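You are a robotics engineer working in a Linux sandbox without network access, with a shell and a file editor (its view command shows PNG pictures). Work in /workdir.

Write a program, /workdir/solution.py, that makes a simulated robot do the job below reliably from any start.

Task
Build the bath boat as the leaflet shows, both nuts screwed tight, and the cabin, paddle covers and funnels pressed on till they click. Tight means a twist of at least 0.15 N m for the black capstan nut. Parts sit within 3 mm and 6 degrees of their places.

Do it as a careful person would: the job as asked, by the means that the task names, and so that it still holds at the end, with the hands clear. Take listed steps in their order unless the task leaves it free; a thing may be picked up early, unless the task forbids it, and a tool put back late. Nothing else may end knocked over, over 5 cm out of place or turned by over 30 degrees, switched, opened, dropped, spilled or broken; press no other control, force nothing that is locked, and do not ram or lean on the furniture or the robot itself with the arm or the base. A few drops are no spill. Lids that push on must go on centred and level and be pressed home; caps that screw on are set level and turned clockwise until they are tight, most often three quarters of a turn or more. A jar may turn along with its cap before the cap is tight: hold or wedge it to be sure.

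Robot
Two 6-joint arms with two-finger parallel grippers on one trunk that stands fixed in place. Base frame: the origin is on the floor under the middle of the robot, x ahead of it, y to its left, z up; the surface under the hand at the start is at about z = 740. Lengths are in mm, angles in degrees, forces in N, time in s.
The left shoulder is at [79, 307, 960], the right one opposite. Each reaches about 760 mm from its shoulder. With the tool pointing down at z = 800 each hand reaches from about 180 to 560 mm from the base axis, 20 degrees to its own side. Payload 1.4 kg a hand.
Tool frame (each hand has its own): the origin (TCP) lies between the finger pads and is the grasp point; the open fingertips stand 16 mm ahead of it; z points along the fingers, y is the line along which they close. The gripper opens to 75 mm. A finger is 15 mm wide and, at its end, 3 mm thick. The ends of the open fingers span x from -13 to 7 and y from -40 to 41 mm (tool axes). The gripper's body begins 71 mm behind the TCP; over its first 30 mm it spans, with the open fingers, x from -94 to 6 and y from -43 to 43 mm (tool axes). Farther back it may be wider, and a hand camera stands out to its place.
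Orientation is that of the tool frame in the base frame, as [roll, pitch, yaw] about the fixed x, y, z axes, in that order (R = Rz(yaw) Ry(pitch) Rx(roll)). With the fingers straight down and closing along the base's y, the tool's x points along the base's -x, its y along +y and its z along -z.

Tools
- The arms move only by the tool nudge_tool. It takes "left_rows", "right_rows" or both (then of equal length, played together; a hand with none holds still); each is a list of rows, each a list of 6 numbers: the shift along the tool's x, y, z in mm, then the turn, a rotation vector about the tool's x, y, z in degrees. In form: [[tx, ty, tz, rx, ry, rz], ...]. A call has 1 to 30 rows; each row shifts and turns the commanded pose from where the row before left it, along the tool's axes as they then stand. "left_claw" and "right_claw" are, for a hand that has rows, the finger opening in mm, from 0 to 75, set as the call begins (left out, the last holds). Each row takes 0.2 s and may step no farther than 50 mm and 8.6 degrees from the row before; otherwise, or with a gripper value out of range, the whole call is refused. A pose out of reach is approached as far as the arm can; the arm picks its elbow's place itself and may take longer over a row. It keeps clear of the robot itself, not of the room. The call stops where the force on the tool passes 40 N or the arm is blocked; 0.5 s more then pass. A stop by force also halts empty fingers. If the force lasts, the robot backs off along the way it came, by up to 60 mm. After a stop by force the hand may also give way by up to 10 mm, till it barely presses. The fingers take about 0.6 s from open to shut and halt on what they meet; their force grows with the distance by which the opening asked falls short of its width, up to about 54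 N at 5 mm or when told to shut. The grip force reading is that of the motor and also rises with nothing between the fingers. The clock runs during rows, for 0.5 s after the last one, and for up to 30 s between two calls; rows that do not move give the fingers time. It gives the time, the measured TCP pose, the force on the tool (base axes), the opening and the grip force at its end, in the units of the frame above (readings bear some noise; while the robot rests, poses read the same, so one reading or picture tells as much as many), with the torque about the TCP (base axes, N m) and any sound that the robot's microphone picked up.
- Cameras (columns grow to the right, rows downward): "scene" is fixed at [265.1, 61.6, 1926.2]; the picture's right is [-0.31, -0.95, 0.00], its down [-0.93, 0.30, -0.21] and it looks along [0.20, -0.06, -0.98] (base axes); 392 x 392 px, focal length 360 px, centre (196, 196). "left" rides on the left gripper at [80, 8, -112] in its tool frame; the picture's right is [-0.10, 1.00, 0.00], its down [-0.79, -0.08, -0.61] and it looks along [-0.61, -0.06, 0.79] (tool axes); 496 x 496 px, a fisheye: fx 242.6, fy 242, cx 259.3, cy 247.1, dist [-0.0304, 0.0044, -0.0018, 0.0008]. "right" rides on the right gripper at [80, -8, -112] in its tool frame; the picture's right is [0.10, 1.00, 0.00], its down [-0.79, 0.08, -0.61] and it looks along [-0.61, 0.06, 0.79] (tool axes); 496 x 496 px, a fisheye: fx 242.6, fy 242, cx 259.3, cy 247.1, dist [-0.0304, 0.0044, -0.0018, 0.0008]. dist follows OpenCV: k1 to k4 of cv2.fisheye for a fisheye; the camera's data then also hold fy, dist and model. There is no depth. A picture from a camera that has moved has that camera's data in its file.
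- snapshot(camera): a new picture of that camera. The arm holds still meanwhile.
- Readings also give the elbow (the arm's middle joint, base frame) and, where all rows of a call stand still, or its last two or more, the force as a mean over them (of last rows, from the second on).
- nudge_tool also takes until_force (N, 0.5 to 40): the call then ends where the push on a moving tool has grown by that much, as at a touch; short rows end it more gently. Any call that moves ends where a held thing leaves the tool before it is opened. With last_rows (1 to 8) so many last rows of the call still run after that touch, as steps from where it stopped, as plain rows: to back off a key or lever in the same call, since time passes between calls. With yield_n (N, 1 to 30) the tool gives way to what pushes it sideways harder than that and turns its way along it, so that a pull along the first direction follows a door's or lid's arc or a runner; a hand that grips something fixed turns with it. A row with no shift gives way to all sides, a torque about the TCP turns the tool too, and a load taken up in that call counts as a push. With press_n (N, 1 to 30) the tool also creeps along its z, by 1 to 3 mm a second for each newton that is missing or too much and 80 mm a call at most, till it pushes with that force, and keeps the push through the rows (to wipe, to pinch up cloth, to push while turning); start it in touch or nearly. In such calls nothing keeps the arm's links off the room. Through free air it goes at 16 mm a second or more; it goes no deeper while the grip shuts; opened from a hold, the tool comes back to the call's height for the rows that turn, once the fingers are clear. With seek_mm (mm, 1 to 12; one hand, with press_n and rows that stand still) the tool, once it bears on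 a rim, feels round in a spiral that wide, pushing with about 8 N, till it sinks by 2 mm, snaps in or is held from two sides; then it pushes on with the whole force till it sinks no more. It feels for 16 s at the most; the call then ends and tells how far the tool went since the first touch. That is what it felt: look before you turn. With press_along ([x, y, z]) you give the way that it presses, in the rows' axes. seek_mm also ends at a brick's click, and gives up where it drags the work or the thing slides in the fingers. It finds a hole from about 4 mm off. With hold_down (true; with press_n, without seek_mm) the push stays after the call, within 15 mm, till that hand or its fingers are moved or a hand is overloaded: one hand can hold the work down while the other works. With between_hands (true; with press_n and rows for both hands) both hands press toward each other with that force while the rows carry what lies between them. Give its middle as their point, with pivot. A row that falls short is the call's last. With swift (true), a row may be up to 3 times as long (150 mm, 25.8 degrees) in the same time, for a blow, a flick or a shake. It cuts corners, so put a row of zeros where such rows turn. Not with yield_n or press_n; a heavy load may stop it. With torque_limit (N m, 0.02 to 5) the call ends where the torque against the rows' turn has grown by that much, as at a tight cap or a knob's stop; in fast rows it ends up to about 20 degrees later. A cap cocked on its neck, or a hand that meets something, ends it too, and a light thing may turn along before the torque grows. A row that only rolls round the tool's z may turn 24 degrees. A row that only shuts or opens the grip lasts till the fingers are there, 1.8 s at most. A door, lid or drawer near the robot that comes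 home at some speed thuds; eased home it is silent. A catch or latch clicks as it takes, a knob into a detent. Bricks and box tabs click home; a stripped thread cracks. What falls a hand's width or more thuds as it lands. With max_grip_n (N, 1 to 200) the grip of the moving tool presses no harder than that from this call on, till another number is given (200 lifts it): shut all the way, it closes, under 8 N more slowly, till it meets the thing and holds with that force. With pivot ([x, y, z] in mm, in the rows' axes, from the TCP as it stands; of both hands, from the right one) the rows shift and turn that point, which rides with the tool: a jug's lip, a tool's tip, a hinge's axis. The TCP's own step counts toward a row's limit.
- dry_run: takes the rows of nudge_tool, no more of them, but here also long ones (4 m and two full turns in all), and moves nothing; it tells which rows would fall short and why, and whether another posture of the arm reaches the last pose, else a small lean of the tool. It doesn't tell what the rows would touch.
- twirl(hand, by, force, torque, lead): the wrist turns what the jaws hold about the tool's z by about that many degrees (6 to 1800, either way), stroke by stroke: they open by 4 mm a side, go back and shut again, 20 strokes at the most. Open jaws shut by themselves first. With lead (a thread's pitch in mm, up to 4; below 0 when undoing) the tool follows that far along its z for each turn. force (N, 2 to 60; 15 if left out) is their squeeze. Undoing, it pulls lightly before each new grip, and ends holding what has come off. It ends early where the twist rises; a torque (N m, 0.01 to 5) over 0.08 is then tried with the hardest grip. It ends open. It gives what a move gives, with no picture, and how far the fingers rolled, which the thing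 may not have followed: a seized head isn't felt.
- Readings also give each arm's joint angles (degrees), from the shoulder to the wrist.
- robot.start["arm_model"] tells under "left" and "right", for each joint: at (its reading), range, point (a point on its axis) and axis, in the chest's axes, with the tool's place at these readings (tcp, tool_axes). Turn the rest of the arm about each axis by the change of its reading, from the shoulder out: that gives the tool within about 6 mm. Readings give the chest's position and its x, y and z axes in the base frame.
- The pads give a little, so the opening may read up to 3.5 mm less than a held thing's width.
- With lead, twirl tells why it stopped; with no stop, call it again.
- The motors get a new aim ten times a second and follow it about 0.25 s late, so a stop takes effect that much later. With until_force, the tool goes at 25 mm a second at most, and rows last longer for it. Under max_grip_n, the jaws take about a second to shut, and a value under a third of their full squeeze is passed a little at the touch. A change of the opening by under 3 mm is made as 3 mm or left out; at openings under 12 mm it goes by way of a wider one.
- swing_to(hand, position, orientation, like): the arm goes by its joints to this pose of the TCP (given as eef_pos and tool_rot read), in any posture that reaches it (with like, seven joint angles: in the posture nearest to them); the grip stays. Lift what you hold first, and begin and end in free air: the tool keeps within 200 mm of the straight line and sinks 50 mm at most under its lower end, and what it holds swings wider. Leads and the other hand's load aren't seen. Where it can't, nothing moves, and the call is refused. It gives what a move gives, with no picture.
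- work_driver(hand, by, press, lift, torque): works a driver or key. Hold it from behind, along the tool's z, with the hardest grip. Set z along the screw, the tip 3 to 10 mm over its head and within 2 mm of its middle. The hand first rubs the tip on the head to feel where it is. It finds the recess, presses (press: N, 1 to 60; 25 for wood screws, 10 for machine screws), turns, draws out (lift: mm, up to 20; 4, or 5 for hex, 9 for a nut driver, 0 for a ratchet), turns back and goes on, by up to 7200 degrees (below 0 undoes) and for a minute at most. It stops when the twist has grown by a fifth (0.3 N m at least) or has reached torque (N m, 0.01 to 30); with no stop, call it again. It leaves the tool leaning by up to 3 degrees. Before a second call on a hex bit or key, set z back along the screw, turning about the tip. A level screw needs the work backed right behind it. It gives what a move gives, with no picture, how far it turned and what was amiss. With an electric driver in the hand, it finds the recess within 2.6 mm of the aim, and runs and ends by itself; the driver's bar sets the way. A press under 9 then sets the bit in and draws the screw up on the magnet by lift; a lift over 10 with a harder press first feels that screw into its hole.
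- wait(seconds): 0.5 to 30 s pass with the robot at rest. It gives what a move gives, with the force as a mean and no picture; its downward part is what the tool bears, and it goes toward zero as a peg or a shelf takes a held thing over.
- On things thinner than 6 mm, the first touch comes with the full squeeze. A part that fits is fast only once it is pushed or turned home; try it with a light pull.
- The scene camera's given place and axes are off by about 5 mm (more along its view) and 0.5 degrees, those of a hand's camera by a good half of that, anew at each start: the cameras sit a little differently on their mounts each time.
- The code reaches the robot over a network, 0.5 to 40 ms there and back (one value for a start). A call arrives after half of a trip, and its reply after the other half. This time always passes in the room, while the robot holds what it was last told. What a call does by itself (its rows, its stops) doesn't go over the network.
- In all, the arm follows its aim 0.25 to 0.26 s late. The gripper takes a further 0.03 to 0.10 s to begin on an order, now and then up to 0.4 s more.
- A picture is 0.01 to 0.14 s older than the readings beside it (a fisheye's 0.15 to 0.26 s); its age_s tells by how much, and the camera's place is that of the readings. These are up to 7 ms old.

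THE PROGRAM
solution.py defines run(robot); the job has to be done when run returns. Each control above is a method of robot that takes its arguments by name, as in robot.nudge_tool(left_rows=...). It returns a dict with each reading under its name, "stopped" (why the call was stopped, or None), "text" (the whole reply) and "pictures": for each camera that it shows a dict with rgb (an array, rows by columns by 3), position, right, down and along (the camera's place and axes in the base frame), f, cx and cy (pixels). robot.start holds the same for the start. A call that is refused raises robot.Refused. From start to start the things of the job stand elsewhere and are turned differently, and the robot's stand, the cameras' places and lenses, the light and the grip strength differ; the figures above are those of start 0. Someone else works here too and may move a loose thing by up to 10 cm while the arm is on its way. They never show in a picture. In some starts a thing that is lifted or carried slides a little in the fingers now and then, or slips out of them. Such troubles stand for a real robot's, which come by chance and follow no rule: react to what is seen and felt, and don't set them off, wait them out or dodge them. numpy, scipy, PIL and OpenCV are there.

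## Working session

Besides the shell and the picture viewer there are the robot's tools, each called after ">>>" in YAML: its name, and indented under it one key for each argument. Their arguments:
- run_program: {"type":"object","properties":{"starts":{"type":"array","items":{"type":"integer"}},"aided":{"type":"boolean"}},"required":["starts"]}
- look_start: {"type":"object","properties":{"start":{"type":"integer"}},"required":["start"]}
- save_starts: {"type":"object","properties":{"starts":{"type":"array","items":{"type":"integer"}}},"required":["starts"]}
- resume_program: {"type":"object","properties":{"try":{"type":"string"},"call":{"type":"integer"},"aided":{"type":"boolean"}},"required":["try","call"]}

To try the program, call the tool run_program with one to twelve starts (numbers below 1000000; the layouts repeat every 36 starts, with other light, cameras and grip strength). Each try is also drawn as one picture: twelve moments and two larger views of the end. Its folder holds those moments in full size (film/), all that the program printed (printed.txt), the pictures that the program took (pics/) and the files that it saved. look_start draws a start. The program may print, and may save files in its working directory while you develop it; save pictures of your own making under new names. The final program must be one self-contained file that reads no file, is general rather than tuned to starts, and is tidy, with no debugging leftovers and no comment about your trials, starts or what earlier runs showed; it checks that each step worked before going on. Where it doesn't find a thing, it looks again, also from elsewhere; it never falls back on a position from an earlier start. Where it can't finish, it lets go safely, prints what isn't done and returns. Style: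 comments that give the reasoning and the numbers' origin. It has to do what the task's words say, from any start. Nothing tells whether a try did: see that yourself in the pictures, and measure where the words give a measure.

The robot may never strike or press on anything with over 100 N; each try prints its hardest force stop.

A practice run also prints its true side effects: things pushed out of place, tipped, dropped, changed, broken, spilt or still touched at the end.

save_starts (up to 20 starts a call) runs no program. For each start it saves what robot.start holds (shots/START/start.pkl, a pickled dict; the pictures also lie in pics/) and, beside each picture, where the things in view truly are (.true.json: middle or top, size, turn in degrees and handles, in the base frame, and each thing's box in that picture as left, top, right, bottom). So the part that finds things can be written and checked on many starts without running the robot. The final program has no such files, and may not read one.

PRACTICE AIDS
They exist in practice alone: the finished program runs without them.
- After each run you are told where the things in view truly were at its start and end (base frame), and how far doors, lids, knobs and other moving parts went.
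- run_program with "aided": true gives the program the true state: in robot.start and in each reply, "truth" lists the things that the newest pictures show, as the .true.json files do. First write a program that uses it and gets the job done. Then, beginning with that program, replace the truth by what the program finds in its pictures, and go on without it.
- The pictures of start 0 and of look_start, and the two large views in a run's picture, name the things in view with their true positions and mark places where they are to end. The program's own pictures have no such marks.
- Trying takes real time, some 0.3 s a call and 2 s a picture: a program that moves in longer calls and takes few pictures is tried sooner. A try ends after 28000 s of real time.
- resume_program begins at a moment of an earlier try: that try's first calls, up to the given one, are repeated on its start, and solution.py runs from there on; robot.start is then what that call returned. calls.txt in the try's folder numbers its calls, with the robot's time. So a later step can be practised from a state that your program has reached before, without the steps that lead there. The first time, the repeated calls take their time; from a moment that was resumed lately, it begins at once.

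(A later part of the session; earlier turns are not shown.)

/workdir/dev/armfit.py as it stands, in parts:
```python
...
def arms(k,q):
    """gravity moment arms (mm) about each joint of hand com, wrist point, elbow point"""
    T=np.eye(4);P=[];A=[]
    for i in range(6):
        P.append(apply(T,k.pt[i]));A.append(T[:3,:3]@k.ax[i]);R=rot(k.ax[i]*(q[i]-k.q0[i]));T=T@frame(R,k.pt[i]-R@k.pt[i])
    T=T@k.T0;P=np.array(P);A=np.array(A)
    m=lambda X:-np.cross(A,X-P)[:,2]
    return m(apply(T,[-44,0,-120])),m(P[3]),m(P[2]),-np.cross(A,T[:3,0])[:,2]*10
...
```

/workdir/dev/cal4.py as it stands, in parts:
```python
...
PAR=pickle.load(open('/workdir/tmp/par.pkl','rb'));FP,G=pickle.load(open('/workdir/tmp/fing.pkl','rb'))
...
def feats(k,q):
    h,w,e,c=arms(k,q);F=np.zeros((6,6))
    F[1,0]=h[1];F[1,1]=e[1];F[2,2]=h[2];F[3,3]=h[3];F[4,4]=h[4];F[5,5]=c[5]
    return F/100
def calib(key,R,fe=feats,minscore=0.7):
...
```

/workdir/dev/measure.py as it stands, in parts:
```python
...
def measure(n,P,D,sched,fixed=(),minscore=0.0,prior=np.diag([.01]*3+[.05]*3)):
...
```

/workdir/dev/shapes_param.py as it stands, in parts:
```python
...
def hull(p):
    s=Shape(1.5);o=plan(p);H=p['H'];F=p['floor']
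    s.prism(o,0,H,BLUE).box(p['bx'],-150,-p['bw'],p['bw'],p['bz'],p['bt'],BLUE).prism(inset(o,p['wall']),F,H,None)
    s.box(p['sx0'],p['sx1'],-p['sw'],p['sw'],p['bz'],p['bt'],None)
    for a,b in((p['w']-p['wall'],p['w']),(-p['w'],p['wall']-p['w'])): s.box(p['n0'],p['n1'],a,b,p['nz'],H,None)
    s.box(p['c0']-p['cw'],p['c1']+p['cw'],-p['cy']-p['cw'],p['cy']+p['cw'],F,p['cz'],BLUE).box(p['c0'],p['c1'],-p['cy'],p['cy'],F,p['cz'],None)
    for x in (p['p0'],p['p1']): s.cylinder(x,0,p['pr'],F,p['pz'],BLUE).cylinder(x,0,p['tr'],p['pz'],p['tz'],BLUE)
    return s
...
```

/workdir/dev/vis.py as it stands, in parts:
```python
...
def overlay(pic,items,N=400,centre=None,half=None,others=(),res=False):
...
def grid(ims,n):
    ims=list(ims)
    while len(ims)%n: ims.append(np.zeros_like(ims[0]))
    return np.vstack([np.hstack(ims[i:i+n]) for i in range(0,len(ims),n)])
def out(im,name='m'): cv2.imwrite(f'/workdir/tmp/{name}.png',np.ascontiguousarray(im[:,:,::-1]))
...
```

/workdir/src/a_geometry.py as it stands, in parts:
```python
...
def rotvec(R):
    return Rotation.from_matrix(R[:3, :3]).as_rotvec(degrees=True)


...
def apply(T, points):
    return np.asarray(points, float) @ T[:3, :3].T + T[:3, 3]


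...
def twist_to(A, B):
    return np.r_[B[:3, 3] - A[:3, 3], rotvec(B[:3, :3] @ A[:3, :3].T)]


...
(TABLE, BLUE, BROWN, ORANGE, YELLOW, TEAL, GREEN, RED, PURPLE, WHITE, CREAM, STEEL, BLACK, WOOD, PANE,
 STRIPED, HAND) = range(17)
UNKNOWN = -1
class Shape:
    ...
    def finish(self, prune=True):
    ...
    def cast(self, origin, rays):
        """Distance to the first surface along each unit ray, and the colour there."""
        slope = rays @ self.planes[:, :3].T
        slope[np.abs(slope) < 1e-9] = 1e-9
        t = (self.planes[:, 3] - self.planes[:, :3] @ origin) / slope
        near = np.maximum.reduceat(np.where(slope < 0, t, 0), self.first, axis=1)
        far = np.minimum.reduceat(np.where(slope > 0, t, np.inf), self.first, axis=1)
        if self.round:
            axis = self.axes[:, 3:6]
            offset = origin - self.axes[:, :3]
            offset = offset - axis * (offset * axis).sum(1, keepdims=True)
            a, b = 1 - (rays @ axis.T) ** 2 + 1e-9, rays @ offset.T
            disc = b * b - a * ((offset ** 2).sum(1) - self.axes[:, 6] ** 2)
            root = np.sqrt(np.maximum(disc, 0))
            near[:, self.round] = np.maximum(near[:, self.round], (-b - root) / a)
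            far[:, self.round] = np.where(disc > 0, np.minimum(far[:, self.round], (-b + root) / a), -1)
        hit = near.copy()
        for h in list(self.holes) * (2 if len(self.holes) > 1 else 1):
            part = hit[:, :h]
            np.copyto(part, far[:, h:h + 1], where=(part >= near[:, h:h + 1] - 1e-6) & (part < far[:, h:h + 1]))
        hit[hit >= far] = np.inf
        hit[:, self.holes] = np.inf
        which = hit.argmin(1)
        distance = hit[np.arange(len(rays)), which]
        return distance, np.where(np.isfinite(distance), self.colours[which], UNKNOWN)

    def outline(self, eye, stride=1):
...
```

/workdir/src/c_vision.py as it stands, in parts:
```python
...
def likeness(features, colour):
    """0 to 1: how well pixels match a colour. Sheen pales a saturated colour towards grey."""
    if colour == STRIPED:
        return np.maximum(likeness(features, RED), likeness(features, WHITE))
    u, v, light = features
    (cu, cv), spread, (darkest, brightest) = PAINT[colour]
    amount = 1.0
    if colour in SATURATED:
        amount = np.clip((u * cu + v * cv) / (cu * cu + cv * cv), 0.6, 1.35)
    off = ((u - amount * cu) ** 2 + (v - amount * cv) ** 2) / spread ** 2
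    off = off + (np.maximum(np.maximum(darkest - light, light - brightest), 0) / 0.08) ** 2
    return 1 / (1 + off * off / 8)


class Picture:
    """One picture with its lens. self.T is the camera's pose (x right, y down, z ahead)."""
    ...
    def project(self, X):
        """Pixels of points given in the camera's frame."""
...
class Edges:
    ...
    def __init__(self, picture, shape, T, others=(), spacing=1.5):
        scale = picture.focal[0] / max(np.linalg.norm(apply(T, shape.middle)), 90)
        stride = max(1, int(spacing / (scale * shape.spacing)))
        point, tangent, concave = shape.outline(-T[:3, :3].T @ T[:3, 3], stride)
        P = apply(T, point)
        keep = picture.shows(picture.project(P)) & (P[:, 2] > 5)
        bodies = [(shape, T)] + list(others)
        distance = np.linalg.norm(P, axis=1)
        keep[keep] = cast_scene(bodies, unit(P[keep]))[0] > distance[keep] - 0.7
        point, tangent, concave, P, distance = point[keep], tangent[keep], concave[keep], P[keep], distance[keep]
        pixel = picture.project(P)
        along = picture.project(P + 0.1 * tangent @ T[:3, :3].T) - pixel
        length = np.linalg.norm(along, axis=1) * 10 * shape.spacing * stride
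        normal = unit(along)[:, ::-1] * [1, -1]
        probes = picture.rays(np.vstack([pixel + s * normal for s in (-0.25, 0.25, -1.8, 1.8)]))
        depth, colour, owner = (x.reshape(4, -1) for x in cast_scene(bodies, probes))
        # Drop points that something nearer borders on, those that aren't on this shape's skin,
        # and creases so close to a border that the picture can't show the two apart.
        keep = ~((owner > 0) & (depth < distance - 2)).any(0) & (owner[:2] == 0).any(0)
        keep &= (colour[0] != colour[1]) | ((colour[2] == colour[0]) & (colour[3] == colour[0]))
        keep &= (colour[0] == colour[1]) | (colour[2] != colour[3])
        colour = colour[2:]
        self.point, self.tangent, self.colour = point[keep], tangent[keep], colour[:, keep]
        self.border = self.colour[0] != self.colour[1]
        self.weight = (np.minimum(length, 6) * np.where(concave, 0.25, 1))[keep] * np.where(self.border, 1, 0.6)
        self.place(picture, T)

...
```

```bash
cd /workdir/dev; export OMP_NUM_THREADS=1 OPENBLAS_NUM_THREADS=1; cat > cal5.py <<'E'
from cal4 import *
res=pickle.load(open('/workdir/tmp/cal4.pkl','rb'))
for key in ((2,'right'),):
    R=res[key];r,U,k=calib(key,R)
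    for x in U:
        Tp=inv(x['pred'])@x['M'];Tv=inv(x['fit'])@x['M'];d=inv(Tp)@Tv
        print(x['qr'].round(),x['w'].round(),'tool',np.r_[d[:3,3],rotvec(d)].round(1),'hull',rotvec(inv(x['pred'])@x['fit']).round(1),round(x['score'],2))
for key in ((10,'left'),(2,'right')):
  R=res[key]
  for j in range(6):
    S=[x for x in R if x['tag']==f'sweep{j}']
    D=np.array([rotvec(inv(x['pred'])@x['fit']) for x in S]).T
    print(key,j,np.array([x['qr'][j]-S[4]['qc'][j] for x in S]));print(D)
E
python cal5.py
```

```text
[  40.   13.  106.   52.   68. -102.] [-2.  1.  2. -2. -2. -2.] tool [-0.6 -0.3 -0.2 -0.2  0.3 -0.1] hull [ 0.1 -0.3 -0.1] 0.77
[  44.   24.   92.   59.   67. -101.] [ 2. -2. -2. -2.  2. -2.] tool [-2.  -0.3  0.8 -0.2  0.3 -0.2] hull [ 0.2 -0.3 -0.3] 0.84
[ 42.  48.  54.  81.  59. -99.] [ 2.  1.  2. -2. -2.  2.] tool [-1.6  1.4  0.7  0.4  0.  -0.2] hull [0.3 0.3 0. ] 0.86
[ 52.  27.  87.  63.  82. -96.] [-2. -2.  2. -2. -2.  2.] tool [-1.5  0.6  1.  -0.3  0.5  0.1] hull [ 0.3 -0.5  0.1] 0.81
[ 51.  25.  92.  49.  70. -94.] [-2. -2.  2. -2. -2.  2.] tool [ 0.1 -0.5  1.1 -0.2  0.5 -0.1] hull [ 0.4 -0.5 -0. ] 0.83
[ 48.  33.  87.  70.  73. -93.] [ 2. -2.  2. -2.  2. -2.] tool [-1.6 -0.2  1.2  0.   0.5 -0. ] hull [ 0.4 -0.3 -0.1] 0.84
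[ 46.  10. 116.  23.  61. -76.] [ 2.  1. -2. -2.  2.  2.] tool [-2.3 -0.5  2.2 -0.5  0.3 -0.7] hull [ 0.4 -0.5 -0.7] 0.8
[ 47.  18.  94.  61.  71. -56.] [-2. -2.  2.  2.  2.  2.] tool [-1.2  2.9  0.3  0.9  0.7 -0.3] hull [ 1.1 -0.4 -0. ] 0.73
[ 41.  46.  50.  76.  71. -43.] [-2. -2.  2. -2.  2.  2.] tool [ 0.9  1.5 -1.6  0.5 -0.2 -0.2] hull [0.5 0.1 0.1] 0.75
[ 54.  22.  95.  44.  88. -40.] [-2. -2. -2.  2.  2. -2.] tool [-1.   1.8  0.4  1.   0.3 -0.6] hull [ 1.1 -0.3 -0.2] 0.83
[ 48.  40.  64.  70.  95. -11.] [ 2.  1. -2.  2.  2.  2.] tool [ 2.3  4.9 -0.9  0.9 -0.7 -0.3] hull [ 1.1  0.1 -0.2] 0.87
[41. 37. 77. 70. 58. -9.] [-2.  1.  2.  2.  2. -2.] tool [ 0.9 -0.9 -0.2  0.1 -0.6 -0. ] hull [0.4 0.3 0.3] 0.83
[38. 25. 86. 60. 58.  5.] [-2.  1.  2.  2. -2.  2.] tool [ 1.3  0.7 -0.9  0.1 -0.6 -0.2] hull [0.6 0.3 0.1] 0.8
[46. 32. 82. 66. 86. 11.] [ 2.  1.  2. -2.  2. -2.] tool [-0.7  2.6 -1.4  0.2  0.8  0.1] hull [-0.5 -0.6 -0. ] 0.84
[42. 49. 60. 82. 86. 19.] [ 2.  1.  2. -2. -2. -2.] tool [ 2.   2.1  0.2  0.  -0.8  0. ] hull [0.8 0.3 0. ] 0.88
[ 50.  48.  59.  80. 102.  24.] [-2.  1.  2. -2.  2.  2.] tool [-0.6  0.7 -0.1  0.3  0.5  0.3] hull [-0.2 -0.5  0.4] 0.86
[50. 47. 58. 78. 78. 27.] [-2.  1. -2.  2. -2. -2.] tool [-6.8 -1.8 -3.2 -0.9  3.   0.8] hull [-3.2 -0.5  0.4] 0.78
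[ 20.  25. 102.  51.  63.  38.] [ 2. -2.  2.  2.  2. -2.] tool [ 1.3 -4.8 -3.6 -1.2 -0.1 -0.6] hull [ 0.7  1.2 -0.1] 0.77
[43. 56. 51. 84. 76. 41.] [ 2. -2.  2.  2.  2.  2.] tool [ 2.6  0.8  0.7 -0.1 -1.2  0. ] hull [1.2 0.1 0.1] 0.89
[ 26.  15. 113.  40.  70.  49.] [ 2. -2. -2. -2. -2.  2.] tool [ 1.3  1.9 -2.1 -0.1 -0.1 -0.3] hull [ 0.2  0.1 -0.2] 0.88
[33. 38. 67. 63. 68. 59.] [ 2. -2. -2. -2.  2. -2.] tool [ 5.8 -0.4 -2.4 -0.7 -1.1 -1. ] hull [ 1.6  0.4 -0.3] 0.84
[ 52.  32.  86.  48. 103.  69.] [ 2.  1.  2. -2.  2. -2.] tool [ 4.1  1.2 -0.4  0.2 -1.  -0.6] hull [ 1.  -0.6 -0.4] 0.75
[ 25.   9. 115.  42.  65.  74.] [ 2. -2.  2.  2. -2. -2.] tool [ 2.3 -1.5 -1.2 -0.9 -0.1 -0.8] hull [ 1.   0.6 -0.3] 0.86
[ 31.  21. 111.  31.  56.  89.] [-2.  1. -2.  2.  2.  2.] tool [-0.8 -1.2 -1.9 -0.9 -0.2 -0.6] hull [1.  0.4 0.1] 0.87
[41. 45. 59. 82. 87. 91.] [-2. -2.  2.  2.  2.  2.] tool [ 2.5 -1.8 -0.9 -0.7 -1.4  0.3] hull [ 1.5 -0.6  0.2] 0.88
[ 41.  11. 125.  18.  73. 100.] [-2.  1.  2.  2.  2. -2.] tool [-3.5  8.3 -3.2  3.8  1.   2.2] hull [-4.3 -1.3  0.1] 0.78
[ 36.  31.  88.  67.  79. 103.] [-2.  1. -2.  2.  2.  2.] tool [ 0.8 -1.4 -1.1 -1.1 -0.8  0.2] hull [ 1.3 -0.3  0.2] 0.87
(10, 'left') 0 [ 1.55  1.31  1.14  0.83  0.21 -0.36 -1.48 -1.26 -1.17 -0.82 -0.17  0.46]
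[[ 2.78  2.9   2.6   2.13  1.15  0.4  -0.39 -0.41 -0.46 -0.42  0.2   0.88]
 [-0.97 -0.84 -0.88 -0.87 -0.54 -0.39 -0.11 -0.14 -0.1  -0.11 -0.33 -0.5 ]
 [-0.39 -0.07 -0.1  -0.1   0.07  0.12  0.22 -0.04 -0.08 -0.08 -0.17 -0.22]]
(10, 'left') 1 [ 1.07  0.98  1.04  0.92  0.91  0.25 -0.44 -0.72 -0.71 -0.81 -0.64 -0.28]
[[ 0.91  0.96  0.83  0.79  0.77  0.84  0.72  0.84  0.97  0.9   0.73  0.67]
 [-0.5  -0.49 -0.39 -0.43 -0.5  -0.56 -0.54 -0.58 -0.52 -0.53 -0.47 -0.47]
 [ 0.01  0.06  0.07  0.04  0.05  0.1   0.05  0.04 -0.03 -0.    0.04  0.01]]
(10, 'left') 2 [ 1.51  1.75  1.53  1.37  0.39 -0.16 -1.23 -1.33 -1.   -0.52 -0.12  0.27]
[[ 1.45  1.51  1.49  1.22  0.87  0.52  0.02  0.04  0.18  0.36  0.53  0.76]
 [-0.63 -0.66 -0.65 -0.65 -0.56 -0.47 -0.35 -0.29 -0.36 -0.43 -0.47 -0.46]
 [-0.08 -0.05 -0.05 -0.03  0.    0.03  0.1   0.07  0.09  0.06 -0.   -0.01]]
(10, 'left') 3 [ 3.64  3.09  2.88  1.86  0.18 -0.65 -3.21 -2.86 -2.7  -2.03 -0.64  0.24]
[[ 2.44  1.87  1.76  1.32  0.86  0.55 -0.46 -0.33 -0.26  0.08  0.7   1.19]
 [-0.82 -0.74 -0.69 -0.65 -0.54 -0.46 -0.2  -0.16 -0.19 -0.23 -0.51 -0.58]
 [-0.16 -0.12 -0.07 -0.05  0.04  0.06  0.18  0.18  0.17  0.14 -0.08 -0.05]]
(10, 'left') 4 [ 3.47  3.16  2.63  1.72  0.7  -0.51 -3.27 -3.09 -2.54 -1.84 -0.89  0.62]
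[[ 0.24  0.07  0.14  0.28  0.48  0.65  1.27  1.3   1.22  1.1   0.88  0.58]
 [-0.32 -0.48 -0.46 -0.51 -0.57 -0.66 -0.72 -0.66 -0.55 -0.51 -0.49 -0.39]
 [ 0.12  0.08  0.06  0.05 -0.03 -0.09 -0.11 -0.08 -0.05 -0.03  0.03  0.04]]
(10, 'left') 5 [ 3.74  3.    2.36  1.8   0.56 -1.08 -3.27 -2.91 -2.42 -1.61 -0.22  1.14]
[[ 1.82  1.58  1.36  1.11  0.67  0.1  -0.43 -0.31 -0.3  -0.02  0.39  0.86]
 [-0.95 -0.8  -0.77 -0.66 -0.58 -0.44 -0.19 -0.26 -0.3  -0.38 -0.5  -0.62]
 [-0.18 -0.15 -0.13 -0.13 -0.05  0.03  0.12  0.12  0.15  0.05  0.01 -0.05]]
(2, 'right') 0 [ 1.44  1.22  1.14  0.94  0.28 -0.34 -1.57 -1.33 -1.22 -0.94 -0.36  0.23]
[[-2.67 -2.56 -2.65 -2.35 -1.32 -0.57  0.44  0.41  0.39  0.44 -0.01 -0.73]
 [-1.07 -1.06 -1.04 -0.97 -0.7  -0.52 -0.24 -0.25 -0.28 -0.2  -0.38 -0.6 ]
 [ 0.2  -0.03 -0.13 -0.13 -0.22 -0.3  -0.4  -0.14 -0.03 -0.08 -0.    0.07]]
(2, 'right') 1 [ 1.02  1.02  1.04  0.98  0.95  0.67 -0.89 -0.82 -0.86 -0.83 -0.72 -0.12]
[[-0.78 -0.72 -0.55 -0.52 -0.44 -0.38 -0.34 -0.35 -0.28 -0.31 -0.29 -0.25]
 [-0.54 -0.55 -0.51 -0.53 -0.54 -0.56 -0.49 -0.48 -0.44 -0.46 -0.45 -0.47]
 [-0.15 -0.19 -0.18 -0.17 -0.19 -0.23 -0.15 -0.14 -0.18 -0.14 -0.06 -0.11]]
(2, 'right') 2 [ 1.27  1.33  1.36  1.22  0.57 -0.06 -1.02 -0.94 -0.97 -0.83  0.01  0.23]
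[[-0.95 -1.03 -0.99 -0.89 -0.58 -0.14  0.21  0.35  0.18  0.08 -0.18 -0.29]
 [-0.58 -0.61 -0.64 -0.63 -0.58 -0.46 -0.29 -0.35 -0.24 -0.26 -0.43 -0.48]
 [-0.06 -0.03 -0.12 -0.1  -0.15 -0.2  -0.3  -0.23 -0.21 -0.2  -0.1  -0.08]]
(2, 'right') 3 [ 3.23  2.82  2.49  2.21  0.87 -0.55 -3.02 -2.72 -2.34 -1.47 -0.79  0.78]
[[-1.55 -1.48 -1.31 -1.28 -0.87 -0.25  0.58  0.47  0.36  0.04 -0.25 -0.71]
 [-0.79 -0.78 -0.75 -0.71 -0.61 -0.47 -0.22 -0.21 -0.29 -0.32 -0.33 -0.52]
 [ 0.08  0.07 -0.02  0.   -0.11 -0.15 -0.25 -0.28 -0.31 -0.22 -0.24 -0.15]]
(2, 'right') 4 [ 3.08  3.    2.38  1.87  0.48 -0.46 -3.21 -3.09 -2.35 -1.74 -0.39  0.54]
[[-0.08  0.01 -0.03 -0.02 -0.26 -0.38 -0.9  -0.94 -0.86 -0.67 -0.42 -0.25]
 [-0.32 -0.41 -0.39 -0.53 -0.6  -0.59 -0.74 -0.63 -0.58 -0.52 -0.46 -0.42]
 [-0.3  -0.2  -0.22 -0.18 -0.19 -0.02 -0.05 -0.14 -0.13 -0.11 -0.16 -0.22]]
(2, 'right') 5 [ 3.5   3.24  2.62  2.03  0.41 -0.74 -3.59 -2.92 -2.2  -1.59 -0.49  0.92]
[[-1.37 -1.32 -1.08 -0.83 -0.25 -0.03  0.49  0.5   0.47  0.38  0.1  -0.36]
 [-0.84 -0.81 -0.74 -0.7  -0.55 -0.35 -0.28 -0.28 -0.29 -0.29 -0.47 -0.56]
 [-0.05  0.04  0.07 -0.05 -0.06 -0.12 -0.21 -0.27 -0.17 -0.24 -0.19 -0.13]]
```

```bash
cd /workdir/dev; export OMP_NUM_THREADS=1 OPENBLAS_NUM_THREADS=1; cat > cal6.py <<'E'
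from cal4 import *
res=pickle.load(open('/workdir/tmp/cal4.pkl','rb'));shape=sp.hull(PAR['hull']).finish()
ims=[]
for key,idx in(((10,'left'),[36]),((2,'right'),[i for i,x in enumerate(res[2,'right']) if abs(rotvec(inv(x['pred'])@x['fit'])[0])>3][-1:])):
  R=res[key];log,pics=pickle.load(open(f'/workdir/runs/009_start{key[0]}/{key[1]}.pkl','rb'))
  for i in idx:
    pic=Picture(pics[i]);x=R[i];print(i,inv(x['pred'])[:3,3],inv(x['fit'])[:3,3],x['score'])
    sg=np.sign(inv(x['pred'])[1,3])
    for pt in ([-140,30*sg,30],[-10,30*sg,30]):
        c=pic.project(apply(x['pred'],pt))
        for T in (x['pred'],x['fit']): ims.append(overlay(pic,[(shape,T)],N=450,centre=c,half=40))
out(grid(ims,4))
E
python cal6.py
```

```text
36 [-92.5  -49.57 215.76] [-88.57 -40.39 221.38] 0.748174710365347
34 [-43.57  59.07 272.86] [-40.55  40.77 281.16] 0.7784532212577346
```

View /workdir/tmp/m.png

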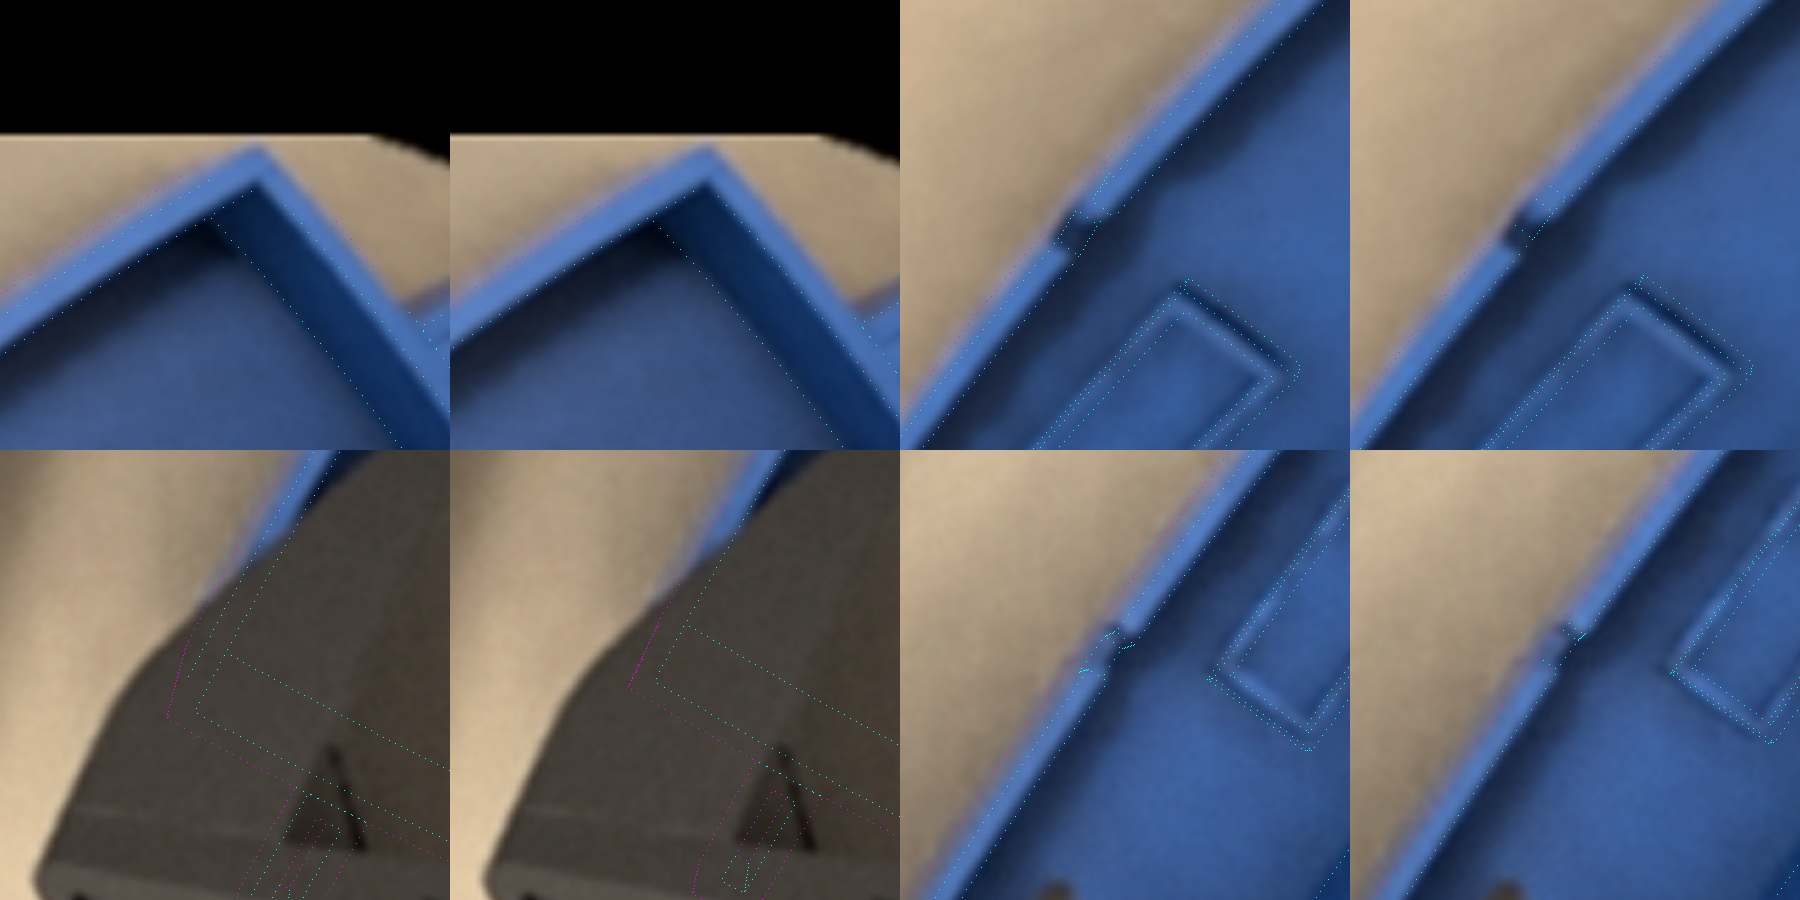

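```bash
cd /workdir; python - <<'E'
s=open('src/a_geometry.py').read()
s=s.replace('''        return distance, np.where(np.isfinite(distance), self.colours[which], UNKNOWN)
''','''        # A face seen at under 11 degrees mirrors its surroundings instead of showing its own colour.
        glancing = ((t == distance[:, None]) & (np.abs(slope) < 0.19)).any(1)
        return distance, np.where(np.isfinite(distance) & ~glancing, self.colours[which], UNKNOWN)
''')
open('src/a_geometry.py','w').write(s)
s=open('src/c_vision.py').read()
s=s.replace('''        colour = colour[2:]
''','''        colour = colour[2:]
        keep &= (colour != UNKNOWN).any(0)
''')
open('src/c_vision.py','w').write(s)
E
cd dev; export OMP_NUM_THREADS=1 OPENBLAS_NUM_THREADS=1; cat > cal7.py <<'E'
from cal4 import *
from measure import measure
res=pickle.load(open('/workdir/tmp/cal4.pkl','rb'));D=[]
for key,R in res.items():
    log,pics=pickle.load(open(f'/workdir/runs/009_start{key[0]}/{key[1]}.pkl','rb'))
    for x,p in zip(R[:36],pics): D.append(dict(p=p,T=x['pred'],kw={},x=x,others=lambda d:[(fing,d['x']['M']),(body,d['x']['M'])]))
P=measure('hull',PAR['hull'],D[::2],(4,3,3,2,2),minscore=0.6,fixed=[])
PAR['hull']=P;pickle.dump(PAR,open('/workdir/tmp/par.pkl','wb'))
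E
python cal7.py; cp ../tmp/cal4.pkl ../tmp/cal1.pkl; python cal4.py
```

```text
hull w=37.10 x1=85.28 x2=115.23(0.2) y2=27.97 x3=137.62(0.2) y3=13.73 H=38.50 wall=4.15 floor=3.26 bx=-183.96 bw=6.77 bz=26.03(0.2) bt=38.27 sx0=-177.81 sx1=-153.86 sw=2.52 n0=-13.71 n1=-5.81 nz=26.20(0.2) c0=5.64 c1=57.12 cy=9.78 cw=2.87 cz=8.65 p0=-85.83 p1=74.27 pr=6.76 pz=37.73 tr=3.44 tz=58.85(0.2)
   [0.82 0.7  0.64 0.77 0.56 0.7  0.67 0.91 0.76 0.85 0.89 0.83 0.76 0.59 0.8  0.86 0.61 0.66 0.78 0.87 0.82 0.74 0.7  0.74 0.7  0.59 0.81 0.64 0.72 0.84 0.87
 0.77 0.78 0.76 0.62 0.83 0.7  0.66 0.64 0.8  0.69 0.68 0.74 0.87 0.74 0.77 0.78 0.71 0.75 0.8  0.74 0.82 0.84 0.87 0.61 0.79 0.53 0.62 0.78 0.82 0.68 0.76
 0.89 0.78 0.83 0.77 0.72 0.77 0.75 0.79 0.79 0.81]
(2, 'left') [ 0.66 -0.95  0.12 -1.34  1.56  3.57  1.34 -1.84 -0.03 -0.02  0.25  0.26  0.77  2.09  0.37] 108.22590196976549
[0.82 0.71 0.7  0.8  0.65 0.79 0.77 0.63 0.55 0.55 0.7  0.76 0.66 0.69 0.91 0.65 0.77 0.86 0.85 0.86 0.89 0.78 0.83 0.73 0.77 0.8  0.62 0.62 0.8  0.87 0.86
 0.83 0.61 0.59 0.66 0.79]
rms [0.65 0.56 0.7  0.36 0.32 0.35]
(2, 'right') [-1.34 -0.24 -0.41 -0.91 -1.38  5.39  0.16  0.49 -0.93 -0.48  0.84  1.02  0.29  0.4   0.1 ] 210.5631940669126
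[0.78 0.8  0.87 0.79 0.83 0.77 0.74 0.84 0.69 0.8  0.74 0.85 0.7  0.68 0.59 0.64 0.81 0.81 0.64 0.88 0.72 0.84 0.84 0.64 0.88 0.86 0.77 0.71 0.78 0.78 0.77
 0.59 0.61 0.82 0.83 0.87]
rms [1.05 1.76 0.96 0.62 0.46 0.32]
(10, 'left') [-0.04 -0.48  0.45 -0.16  0.91  0.53  0.32 -0.94  0.31  0.02  0.13  0.03  1.08  0.73  0.56] 194.53245816389807
[0.7  0.65 0.65 0.67 0.64 0.64 0.8  0.59 0.69 0.59 0.68 0.67 0.74 0.83 0.88 0.77 0.73 0.84 0.77 0.56 0.77 0.78 0.73 0.8  0.75 0.88 0.8  0.81 0.74 0.67 0.84
 0.57 0.84 0.77 0.86 0.91]
rms [1.36 1.4  1.03 0.36 0.22 0.3 ]
(10, 'right') [-0.63 -1.79  1.49 -3.23 -1.88 -1.72 12.63  0.67 -0.6   0.15  0.2  -0.35  1.13  1.86  0.75] 149.59696540243243
[0.61 0.62 0.79 0.62 0.53 0.61 0.62 0.5  0.78 0.74 0.83 0.82 0.68 0.77 0.76 0.78 0.88 0.81 0.78 0.81 0.83 0.81 0.77 0.65 0.72 0.83 0.77 0.8  0.76 0.86 0.79
 0.85 0.79 0.9  0.8  0.58]
rms [0.94 0.74 0.46 0.32 0.29 0.22]
```

```bash
cd /workdir; python - <<'E'
s=open('src/a_geometry.py').read()
s=s.replace('''np.where(np.isfinite(distance) & ~glancing, self.colours[which], UNKNOWN)''','''np.where(np.isfinite(distance), np.where(glancing, GLARE, self.colours[which]), UNKNOWN)''')
s=s.replace("STRIPED, HAND) = range(17)","STRIPED, HAND, GLARE) = range(18)")
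open('src/a_geometry.py','w').write(s)
s=open('src/c_vision.py').read()
s=s.replace('''        keep &= (colour != UNKNOWN).any(0)
''','''        keep &= ((colour != UNKNOWN) & (colour != GLARE)).any(0)
''')
s=s.replace("self.border = self.colour[0] != self.colour[1]","self.border = (self.colour[0] != self.colour[1]) & (self.colour != GLARE).all(0)")
s=s.replace('''    if colour == STRIPED:
''','''    if colour == GLARE:
        return np.full(features[0].shape, 0.8)
    if colour == STRIPED:
''')
open('src/c_vision.py','w').write(s)
E
cd dev; export OMP_NUM_THREADS=1 OPENBLAS_NUM_THREADS=1; cp ../tmp/cal4.pkl ../tmp/cal1.pkl; python cal4.py | grep -v '^[[ ]'; cat > cal5.py <<'E'
from cal4 import *
res=pickle.load(open('/workdir/tmp/cal4.pkl','rb'))
def f_none(k,x): return np.zeros((6,1))
def f_grav(k,x): return feats(k,x['qr'])
def f_play(k,x): return np.c_[feats(k,x['qr']),np.diag(np.sign(x.get('w',np.zeros(6))))]
def f_gain(k,x): return np.c_[feats(k,x['qr']),np.diag((x['qr']-[40,30,80,55,80,0])/50)]
def f_lag(k,x): return np.c_[feats(k,x['qr']),np.diag(k.ik(x['cmd'],x['qr'])[0]-x['qr'] if 'cmd' in x else np.zeros(6))]
def f_sgn(k,x):
    h,w,e,c=arms(k,x['qr']);return np.c_[feats(k,x['qr']),np.diag(np.tanh(np.r_[h[:5],c[5]]/5))]
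for key,R in res.items():
  for f in (f_none,f_grav,f_play,f_gain,f_lag,f_sgn):
    r,U,k=calib(key,R[:36],f,0.65);print(key,f.__name__,len(U),round(r.cost),r.x[9:],'rms',np.sqrt(np.mean([twist_to(x['pred'],x['fit'])**2 for x in U],0)))
E
python cal5.py
```

```text
(2, 'left') [ 0.65 -0.91 -0.23 -1.37  1.68  3.53  1.82 -1.69 -0.07 -0.05  0.31  0.4   0.71  1.22  0.28] 191.4647910238609
rms [0.82 0.75 0.75 0.41 0.34 0.44]
(2, 'right') [-1.44 -0.03 -0.79 -0.83 -1.58  5.31  0.21  0.93 -0.9  -0.51  0.85  1.1   0.31  0.68  0.01] 336.0880597299085
rms [1.23 1.65 1.09 0.74 0.47 0.45]
(10, 'left') [-0.09 -1.55  1.85 -0.09  0.79  0.57  0.29 -0.79  0.41  0.42 -0.29 -0.48  1.19  0.28  0.06] 300.1136379886458
rms [1.09 1.46 1.   0.77 0.41 0.41]
(10, 'right') [-0.87 -1.67  1.81 -3.06 -2.03 -1.82 15.01  0.69 -0.78  0.33 -0.11 -0.71  1.47  1.63  0.27] 224.80876825205976
rms [0.95 0.75 0.65 0.41 0.36 0.24]
(2, 'left') f_none 35 299 [0.] rms [1.51 0.87 1.28 0.43 0.37 0.44]
(2, 'left') f_grav 35 191 [-0.05  0.31  0.4   0.71  1.22  0.28] rms [0.82 0.75 0.75 0.41 0.34 0.44]
(2, 'left') f_play 35 121 [-0.04  0.39  0.38  0.75  1.47  0.75  0.16 -0.01  0.03  0.03  0.05  0.06] rms [0.47 0.39 0.63 0.43 0.36 0.42]
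(2, 'left') f_gain 35 182 [-0.1   0.32  0.44  0.64  0.32  0.48  0.51  0.36 -0.01 -0.05 -0.35 -0.08] rms [0.82 0.67 0.76 0.42 0.36 0.44]
(2, 'left') f_lag 35 132 [-0.05  0.38  0.4   0.72  1.52  0.66 -0.54  0.02 -0.03 -0.11 -0.08 -0.09] rms [0.55 0.43 0.63 0.43 0.35 0.43]
(2, 'left') f_sgn 35 187 [-0.05  0.31  0.42  0.42  0.73  0.04  0.   -0.09 -0.03  0.09  0.08  0.03] rms [0.77 0.77 0.75 0.4  0.34 0.44]
(2, 'right') f_none 36 435 [0.] rms [1.81 1.64 1.24 0.78 0.47 0.47]
(2, 'right') f_grav 36 336 [-0.51  0.85  1.1   0.31  0.68  0.01] rms [1.23 1.65 1.09 0.74 0.47 0.45]
(2, 'right') f_play 36 253 [-0.06  0.39  0.75  0.55  1.36 -0.44  0.18  0.02  0.03  0.01  0.05 -0.02] rms [0.8  1.05 0.73 0.83 0.49 0.51]
(2, 'right') f_gain 36 329 [-0.21  0.71  0.58  1.13 -0.03  0.45  0.36 -0.2   0.05  0.43 -0.19  0.01] rms [1.23 1.52 1.13 0.73 0.46 0.44]
(2, 'right') f_lag 36 256 [-0.02  0.37  0.59  0.58  1.34 -0.25 -0.47 -0.06 -0.07  0.05 -0.13  0.01] rms [0.88 1.12 0.73 0.81 0.48 0.49]
(2, 'right') f_sgn 36 324 [-0.23  0.55  0.84  0.1  -0.49  0.03  0.   -0.05 -0.04  0.11  0.21  0.  ] rms [1.28 1.56 1.02 0.72 0.47 0.44]
(10, 'left') f_none 35 358 [0.] rms [1.64 1.6  1.11 0.78 0.42 0.4 ]
(10, 'left') f_grav 35 309 [ 0.45 -0.31 -0.5   1.19  0.37  0.01] rms [1.1  1.41 1.02 0.76 0.41 0.41]
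(10, 'left') f_play 35 179 [ 0.16 -0.01 -0.09  0.8   1.01  0.26  0.19  0.02  0.04  0.05  0.03  0.02] rms [0.73 0.58 0.62 0.75 0.39 0.38]
(10, 'left') f_gain 35 282 [ 0.53 -0.25 -0.4   0.93 -0.65  1.21  0.61  0.12  0.23  0.14 -0.24  0.09] rms [1.1  1.31 0.97 0.73 0.4  0.41]
(10, 'left') f_lag 35 210 [ 0.08  0.06  0.01  0.72  0.78  0.58 -0.54 -0.07 -0.1  -0.11 -0.13 -0.08] rms [0.88 0.68 0.77 0.73 0.4  0.39]
(10, 'left') f_sgn 35 304 [ 0.35 -0.24 -0.47  1.08  0.46  0.02  0.   -0.13  0.17  0.15 -0.03 -0.05] rms [1.04 1.45 1.01 0.76 0.44 0.41]
(10, 'right') f_none 35 305 [0.] rms [1.07 1.09 1.16 0.42 0.44 0.3 ]
(10, 'right') f_grav 35 225 [ 0.33 -0.11 -0.71  1.47  1.63  0.27] rms [0.95 0.75 0.65 0.41 0.36 0.24]
(10, 'right') f_play 35 145 [ 0.44 -0.23 -0.69  1.42  1.51  0.49  0.15  0.    0.01  0.02  0.05 -0.04] rms [0.4  0.36 0.54 0.4  0.34 0.23]
(10, 'right') f_gain 35 210 [ 0.11  0.4  -0.58  1.18  0.31  1.16  0.69 -0.39 -0.3  -0.35 -0.49 -0.11] rms [0.98 0.75 0.55 0.43 0.42 0.26]
(10, 'right') f_lag 35 154 [ 0.37 -0.2  -0.68  1.43  1.41  0.77 -0.38 -0.02 -0.    0.   -0.14  0.07] rms [0.45 0.49 0.52 0.4  0.35 0.23]
(10, 'right') f_sgn 35 222 [ 0.4  -0.2  -0.73  1.35  2.52  0.04  0.   -0.16  0.16  0.04 -0.14  0.07] rms [0.93 0.69 0.67 0.41 0.36 0.24]
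```

```bash
cd /workdir/dev; export OMP_NUM_THREADS=1 OPENBLAS_NUM_THREADS=1; cat > cal6.py <<'E'
from cal4 import *
res=pickle.load(open('/workdir/tmp/cal4.pkl','rb'));shape=sp.hull(PAR['hull']).finish()
def f_play(k,x): return np.c_[feats(k,x['qr']),np.diag(np.sign(x.get('w',np.zeros(6))))[:,:1]]
A=[]
for key,R in res.items():
    calib(key,R[:36],f_play,.65)
    for i,x in enumerate(R[:36]): A.append((key,i,inv(x['pred'])[:3,3],rotvec(inv(x['pred'])@x['fit']),(inv(x['pred'])@x['fit'])[:3,3],x['score']))
A.sort(key=lambda a:(abs(a[2][1])-37)/a[2][2])
for a in A[::3]: print(a[0],a[1],a[2].round(),round((abs(a[2][1])-37)/a[2][2],2),(a[3]*[np.sign(a[2][1]),1,1]).round(1),a[4].round(1),round(a[5],2))
E
python cal6.py
```

```text
(10, 'left') 5 [-232.    1.  170.] -0.21 [ 0.1 -0.   0.1] [0.4 0.5 0.1] 0.83
(2, 'left') 13 [ 29.   7. 227.] -0.13 [ 0.7 -0.2 -0.1] [-0.2  0.1  0.8] 0.9
(2, 'right') 23 [-178.   -4.  270.] -0.12 [-0.8  0.3  0. ] [-0.6  0.3 -2.6] 0.87
(10, 'right') 0 [ 13.  -7. 269.] -0.11 [-0.3  0.  -0.1] [-0.4  0.7  0.9] 0.89
(10, 'left') 10 [-183.  -13.  218.] -0.11 [-0.  -0.1 -0. ] [-0.2  0.2  0.4] 0.85
(2, 'left') 32 [  4.   8. 276.] -0.11 [ 0.1 -0.  -0.1] [ 0.1  0.4 -0.5] 0.88
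(10, 'right') 5 [ 48.  -8. 281.] -0.1 [ 0.1 -0.1 -0.2] [-0.2  0.3  0.7] 0.87
(10, 'right') 35 [-61.   5. 312.] -0.1 [-0.4  0.6  0.1] [-0.1 -0.   0.8] 0.85
(10, 'left') 11 [-190.  -16.  221.] -0.1 [ 0.  -0.  -0.2] [-0.  -0.5 -0.5] 0.83
(2, 'left') 12 [128.  15. 263.] -0.08 [ 0.6 -0.4 -0.2] [1.  1.2 0.2] 0.89
(10, 'right') 15 [ 64. -18. 272.] -0.07 [ 0.4 -0.1  0. ] [-0.2  0.1  0.1] 0.89
(2, 'right') 24 [-31.  19. 267.] -0.07 [ 1.3 -0.2  0.2] [-0.3  1.2  0.3] 0.9
(10, 'right') 10 [ 95. -22. 269.] -0.06 [ 0.6 -0.4  0.1] [ 0.6 -0.5  0.8] 0.87
(10, 'left') 6 [-188.  -24.  271.] -0.05 [ 0.2 -0.1  0.3] [0.  0.8 0.5] 0.86
(10, 'right') 11 [ 72. -25. 273.] -0.05 [ 0.2 -0.1  0.1] [0.2 0.8 0. ] 0.88
(2, 'left') 29 [ 22.  27. 242.] -0.04 [ 0.3 -0.   0.1] [-0.3  0.2  0.1] 0.92
(10, 'left') 17 [-159.  -26.  290.] -0.04 [ 0.3 -0.1 -0.2] [-0.5 -0.3 -0.1] 0.84
(10, 'left') 14 [-167.  -32.  169.] -0.03 [ 0.6 -0.1  0.1] [ 0.1 -0.5  0.2] 0.87
(2, 'right') 27 [-41. -31. 329.] -0.02 [-1.7  0.1 -0.1] [-0.6  1.7 -0.7] 0.88
(2, 'right') 25 [-151.   37.  267.] -0.0 [ 0.4 -0.1  0. ] [-0.6  0.9 -2.7] 0.88
(10, 'right') 16 [105. -40. 283.] 0.01 [-0.4  0.2  0.1] [ 0.2 -0.4 -0.2] 0.89
(2, 'left') 35 [-118.  -42.  275.] 0.02 [-1.1  0.5  0.1] [-0.4  1.1  0.1] 0.85
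(2, 'left') 5 [103. -41. 178.] 0.02 [-1.3  0.4  0.2] [-0.7  1.1 -0.5] 0.79
(10, 'left') 20 [-103.  -44.  290.] 0.02 [-1.1 -0.4 -0.2] [-0.1  0.  -0.2] 0.86
(10, 'left') 13 [-147.  -44.  219.] 0.03 [-1.9 -0.5  0.1] [ 0.4  2.1 -0.4] 0.86
(2, 'left') 30 [-17.  48. 297.] 0.04 [-2.1  0.2  0.1] [ 0.1 -1.5 -1.3] 0.9
(10, 'left') 0 [-126.   52.  267.] 0.06 [-2.8 -1.3  0.3] [ 0.7 -0.1  0.3] 0.75
(2, 'left') 2 [120. -50. 199.] 0.07 [-2.3 -2.5 -1.2] [-9.1 -0.1  1.8] 0.53
(2, 'left') 18 [ 51.  59. 287.] 0.08 [ 0.2  0.  -0.1] [0.3 0.5 0.4] 0.82
(2, 'right') 29 [ 24. -61. 279.] 0.08 [-1.2 -0.3  0.1] [0.3 1.5 0.1] 0.82
(2, 'right') 33 [-23.  64. 284.] 0.09 [ 0.9 -0.5  0. ] [1.1 0.3 1.1] 0.85
(10, 'left') 22 [-111.  -66.  299.] 0.1 [ 0.2 -0.2 -0.2] [-0.4 -2.2 -0.1] 0.78
(2, 'left') 4 [ 89. -62. 229.] 0.11 [-0.3  0.4  0.2] [-0.8 -0.6  0. ] 0.71
(2, 'left') 24 [  3.  75. 297.] 0.13 [-0.  0.  0.] [-0.2  0.3  0. ] 0.79
(2, 'left') 28 [-28.  77. 295.] 0.14 [0.1 0.3 0.1] [-0.1  0.9 -0.7] 0.84
(10, 'left') 1 [-94.  73. 248.] 0.15 [-0.3 -0.8  0.1] [0.5 0.9 0.6] 0.76
(2, 'left') 34 [-68. -81. 256.] 0.17 [-0.7  0.1 -0.1] [ 0.8  0.8 -0.5] 0.81
(10, 'right') 19 [-23. -88. 271.] 0.19 [0.1 0.4 0.1] [ 0.  -0.2 -0.4] 0.78
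(10, 'right') 13 [134. -78. 207.] 0.2 [ 0.5 -0.2  0.1] [ 0.4 -0.4 -0.1] 0.77
(2, 'left') 16 [137.  92. 257.] 0.21 [-0.1  0.1 -0. ] [ 0.5 -0.7 -0.6] 0.77
(10, 'right') 9 [  91. -100.  283.] 0.22 [-0.1  0.3  0. ] [ 0.1  0.5 -0.1] 0.75
(10, 'left') 33 [-43. -96. 253.] 0.23 [ 0.5 -0.7  0. ] [1.  0.3 1.1] 0.77
(10, 'left') 26 [-164.  -97.  239.] 0.25 [ 0.5 -0.3  0. ] [-0.3  0.  -0.9] 0.78
(10, 'left') 16 [-199.  -91.  183.] 0.3 [ 0.4 -0.1  0.2] [-0.1  0.5 -0.4] 0.74
(10, 'right') 28 [ -66. -113.  230.] 0.33 [0.5 0.2 0. ] [-0.1 -0.5 -0. ] 0.76
(2, 'right') 4 [ -80. -117.  234.] 0.34 [-0.5 -0.6 -0.2] [0.1 0.2 0.9] 0.83
(10, 'left') 24 [-126. -137.  246.] 0.4 [ 0.7 -0.4 -0.1] [-0.1 -0.9 -0.3] 0.79
(10, 'right') 21 [  76. -145.  236.] 0.46 [0.2 0.3 0.2] [ 0.3  0.2 -0.6] 0.82
```

```bash
cd /workdir; sed -i 's/        keep &= ((colour != UNKNOWN) & (colour != GLARE)).any(0)/        keep \&= solid[:2].any(0) \& solid[2:].any(0)/; s/^        colour = colour\[2:\]/        solid = (colour != UNKNOWN) \& (colour != GLARE)\n        colour = colour[2:]/' src/c_vision.py
cd dev; export OMP_NUM_THREADS=1 OPENBLAS_NUM_THREADS=1; python cal4.py | grep -v '^[[ ]'; cat > cal8.py <<'E'
from cal4 import *
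res=pickle.load(open('/workdir/tmp/cal4.pkl','rb'))
for key,R in res.items():
    s,h=key;st=pickle.load(open(f'/workdir/shots/{s}/start.pkl','rb'));k=lib.Kin(st,h);U=R[:36]
    qr=np.array([k.ik(x['T'],x['q'])[0] for x in U]);qc=np.array([k.ik(x['cmd'],x['q'])[0] for x in U]);w=np.sign([x['w'] for x in U]);q=np.array([x['q'] for x in U])
    print(key,'ik-reading',(qr-q).mean(0),(qr-q).std(0))
    for j in range(6):
        g=np.array([arms(k,a)[0][j] for a in qr])/100;A=np.c_[w[:,j],np.ones(36),g,g*w[:,j]][:,:4 if j in(1,2,3) else 2];c=np.linalg.lstsq(A,(qr-qc)[:,j],rcond=None)[0];print('  ',j,c,((qr-qc)[:,j]-A@c).std().round(2),g.mean().round(1),g.std().round(1))
print(st['arm_model']['right']);print(R[0]['r'])
E
python cal8.py
```

```text
(2, 'left') [ 0.71 -1.14 -0.05 -1.44  1.73  3.59  1.56 -1.7  -0.06  0.01  0.27  0.37  0.75  1.08  0.45] 171.57319847396394
rms [0.78 0.78 0.69 0.33 0.27 0.32]
(2, 'right') [-1.34  0.13 -0.98 -0.86 -1.49  5.34  0.23  1.48 -0.84 -0.54  0.85  1.15  0.28  0.42 -0.03] 322.1578908666436
rms [1.25 1.68 1.05 0.67 0.46 0.38]
(10, 'left') [-0.04 -1.    1.47 -0.24  0.85  0.55  0.34 -1.24  0.34  0.23 -0.12 -0.32  1.14  0.11  0.24] 273.6115161302634
rms [1.23 1.46 0.86 0.39 0.32 0.31]
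(10, 'right') [-0.86 -1.22  1.13 -3.19 -1.99 -1.8  15.07  0.69 -0.79  0.12  0.1  -0.38  1.17  1.53  0.29] 208.80356031464999
rms [0.97 0.76 0.6  0.35 0.27 0.19]
(2, 'left') ik-reading [-0.02 -0.01  0.02 -0.01  0.   -0.02] [0.04 0.06 0.06 0.06 0.04 0.05]
   0 [ 0.24 -0.01] 0.13 0.0 0.0
   1 [-0.04  0.57 -0.23  0.09] 0.25 3.5 0.4
   2 [ 0.65  1.06 -0.41 -0.08] 0.27 2.4 0.2
   3 [ 0.42  0.02  0.1  -0.04] 0.23 0.0 0.2
   4 [ 0.36 -0.03] 0.13 0.1 0.1
   5 [0.29 0.  ] 0.14 -0.0 0.0
(2, 'right') ik-reading [ 0.    0.03 -0.05  0.02 -0.   -0.01] [0.04 0.05 0.08 0.07 0.04 0.04]
   0 [0.36 0.03] 0.1 0.0 0.0
   1 [ 0.82 -0.73  0.12 -0.12] 0.24 3.8 0.5
   2 [-0.42 -1.82  0.68  0.33] 0.43 2.5 0.2
   3 [ 0.31  0.2  -0.32  0.44] 0.34 0.1 0.2
   4 [ 0.47 -0.01] 0.11 0.1 0.1
   5 [ 0.27 -0.01] 0.16 -0.0 0.0
(10, 'left') ik-reading [-0.03 -0.05 -0.    0.06 -0.   -0.01] [0.03 0.06 0.11 0.08 0.04 0.04]
   0 [0.25 0.06] 0.15 0.0 0.0
   1 [ 0.48  0.26 -0.17 -0.02] 0.27 4.0 0.4
   2 [-0.02  0.98 -0.27  0.13] 0.48 2.7 0.2
   3 [ 0.31 -0.07  0.19  0.38] 0.29 0.3 0.2
   4 [0.46 0.02] 0.14 0.1 0.1
   5 [0.3  0.06] 0.17 -0.0 0.0
(10, 'right') ik-reading [ 0.02  0.06 -0.16  0.1  -0.01 -0.  ] [0.04 0.06 0.09 0.06 0.03 0.05]
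   0 [ 0.33 -0.03] 0.14 0.0 0.0
   1 [-0.19  0.24 -0.17  0.16] 0.21 3.8 0.4
   2 [ 0.94 -0.6   0.25 -0.19] 0.26 2.6 0.1
   3 [ 0.33  0.03 -0.14  0.1 ] 0.24 0.1 0.2
   4 [0.45 0.01] 0.1 0.0 0.1
   5 [ 0.4  -0.03] 0.16 0.0 0.0
{'at': [-0.11, 11.03, 0.0, 96.12, 73.21, 89.31, -0.35], 'range': [[-148.0, 173.0], [-88.0, 118.0], [0.0, 0.0], [2.0, 175.0], [-88.0, 88.0], [2.0, 178.0], [-118.0, 118.0]], 'point': [[60.0, -300.0, -40.9], [80.0, -300.0, 0.0], [80.0, -300.0, 0.0], [130.5, -300.1, 259.1], [382.3, -300.6, 244.2], [421.4, -300.7, 170.0], [381.6, -300.2, 134.9]], 'axis': [[0.0, 0.0, 1.0], [0.0019, 1.0, 0.0], [0.0, 0.0, 0.0], [0.0019, 1.0, 0.0], [0.0019, 1.0, 0.0], [-1.0, 0.0019, 0.0063], [-0.0063, 0.0121, -0.9999]], 'slides': [False, False, False, False, False, False, False], 'tcp': [336.8, -298.8, 4.2], 'tool_axes': [[-1.0, -0.0042, 0.0062], [-0.0041, 0.9999, 0.0121], [-0.0063, 0.0121, -0.9999]]}
t: 288.6
left_eef_pos: [301.0, 331.7, 979.2]
left_tool_rot: [179.2, -0.8, -179.6]
left_force: [1.3, -0.4, 1.2]
left_mean force: [1.3, -0.1, 0.48]
left_torque: [0.05, 0.0, 0.01]
left_grip_width: 74.8
left_grip_force: 0.0
left_joint angles: [-5.9, 3.9, 0.0, 100.9, 76.0, 90.9, -5.5]
left_elbow: [98.0, 304.1, 1223.0]
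right_eef_pos: [305.0, -48.1, 890.7]
right_tool_rot: [-170.4, -3.5, -35.6]
right_force: [-1.2, -1.2, 0.9]
right_mean force: [-0.19, 0.26, 0.91]
right_torque: [-0.06, 0.04, 0.03]
right_grip_width: 75.0
right_grip_force: 0.1
right_joint angles: [54.7, 11.6, 0.0, 114.1, 44.7, 93.5, -90.2]
right_elbow: [101.9, -240.1, 1219.0]
chest position: [-0.1, -0.1, 959.7]
chest axes: [[1.0, 0.0, 0.0], [0.0, 1.0, 0.0], [0.0, 0.0, 1.0]]
```

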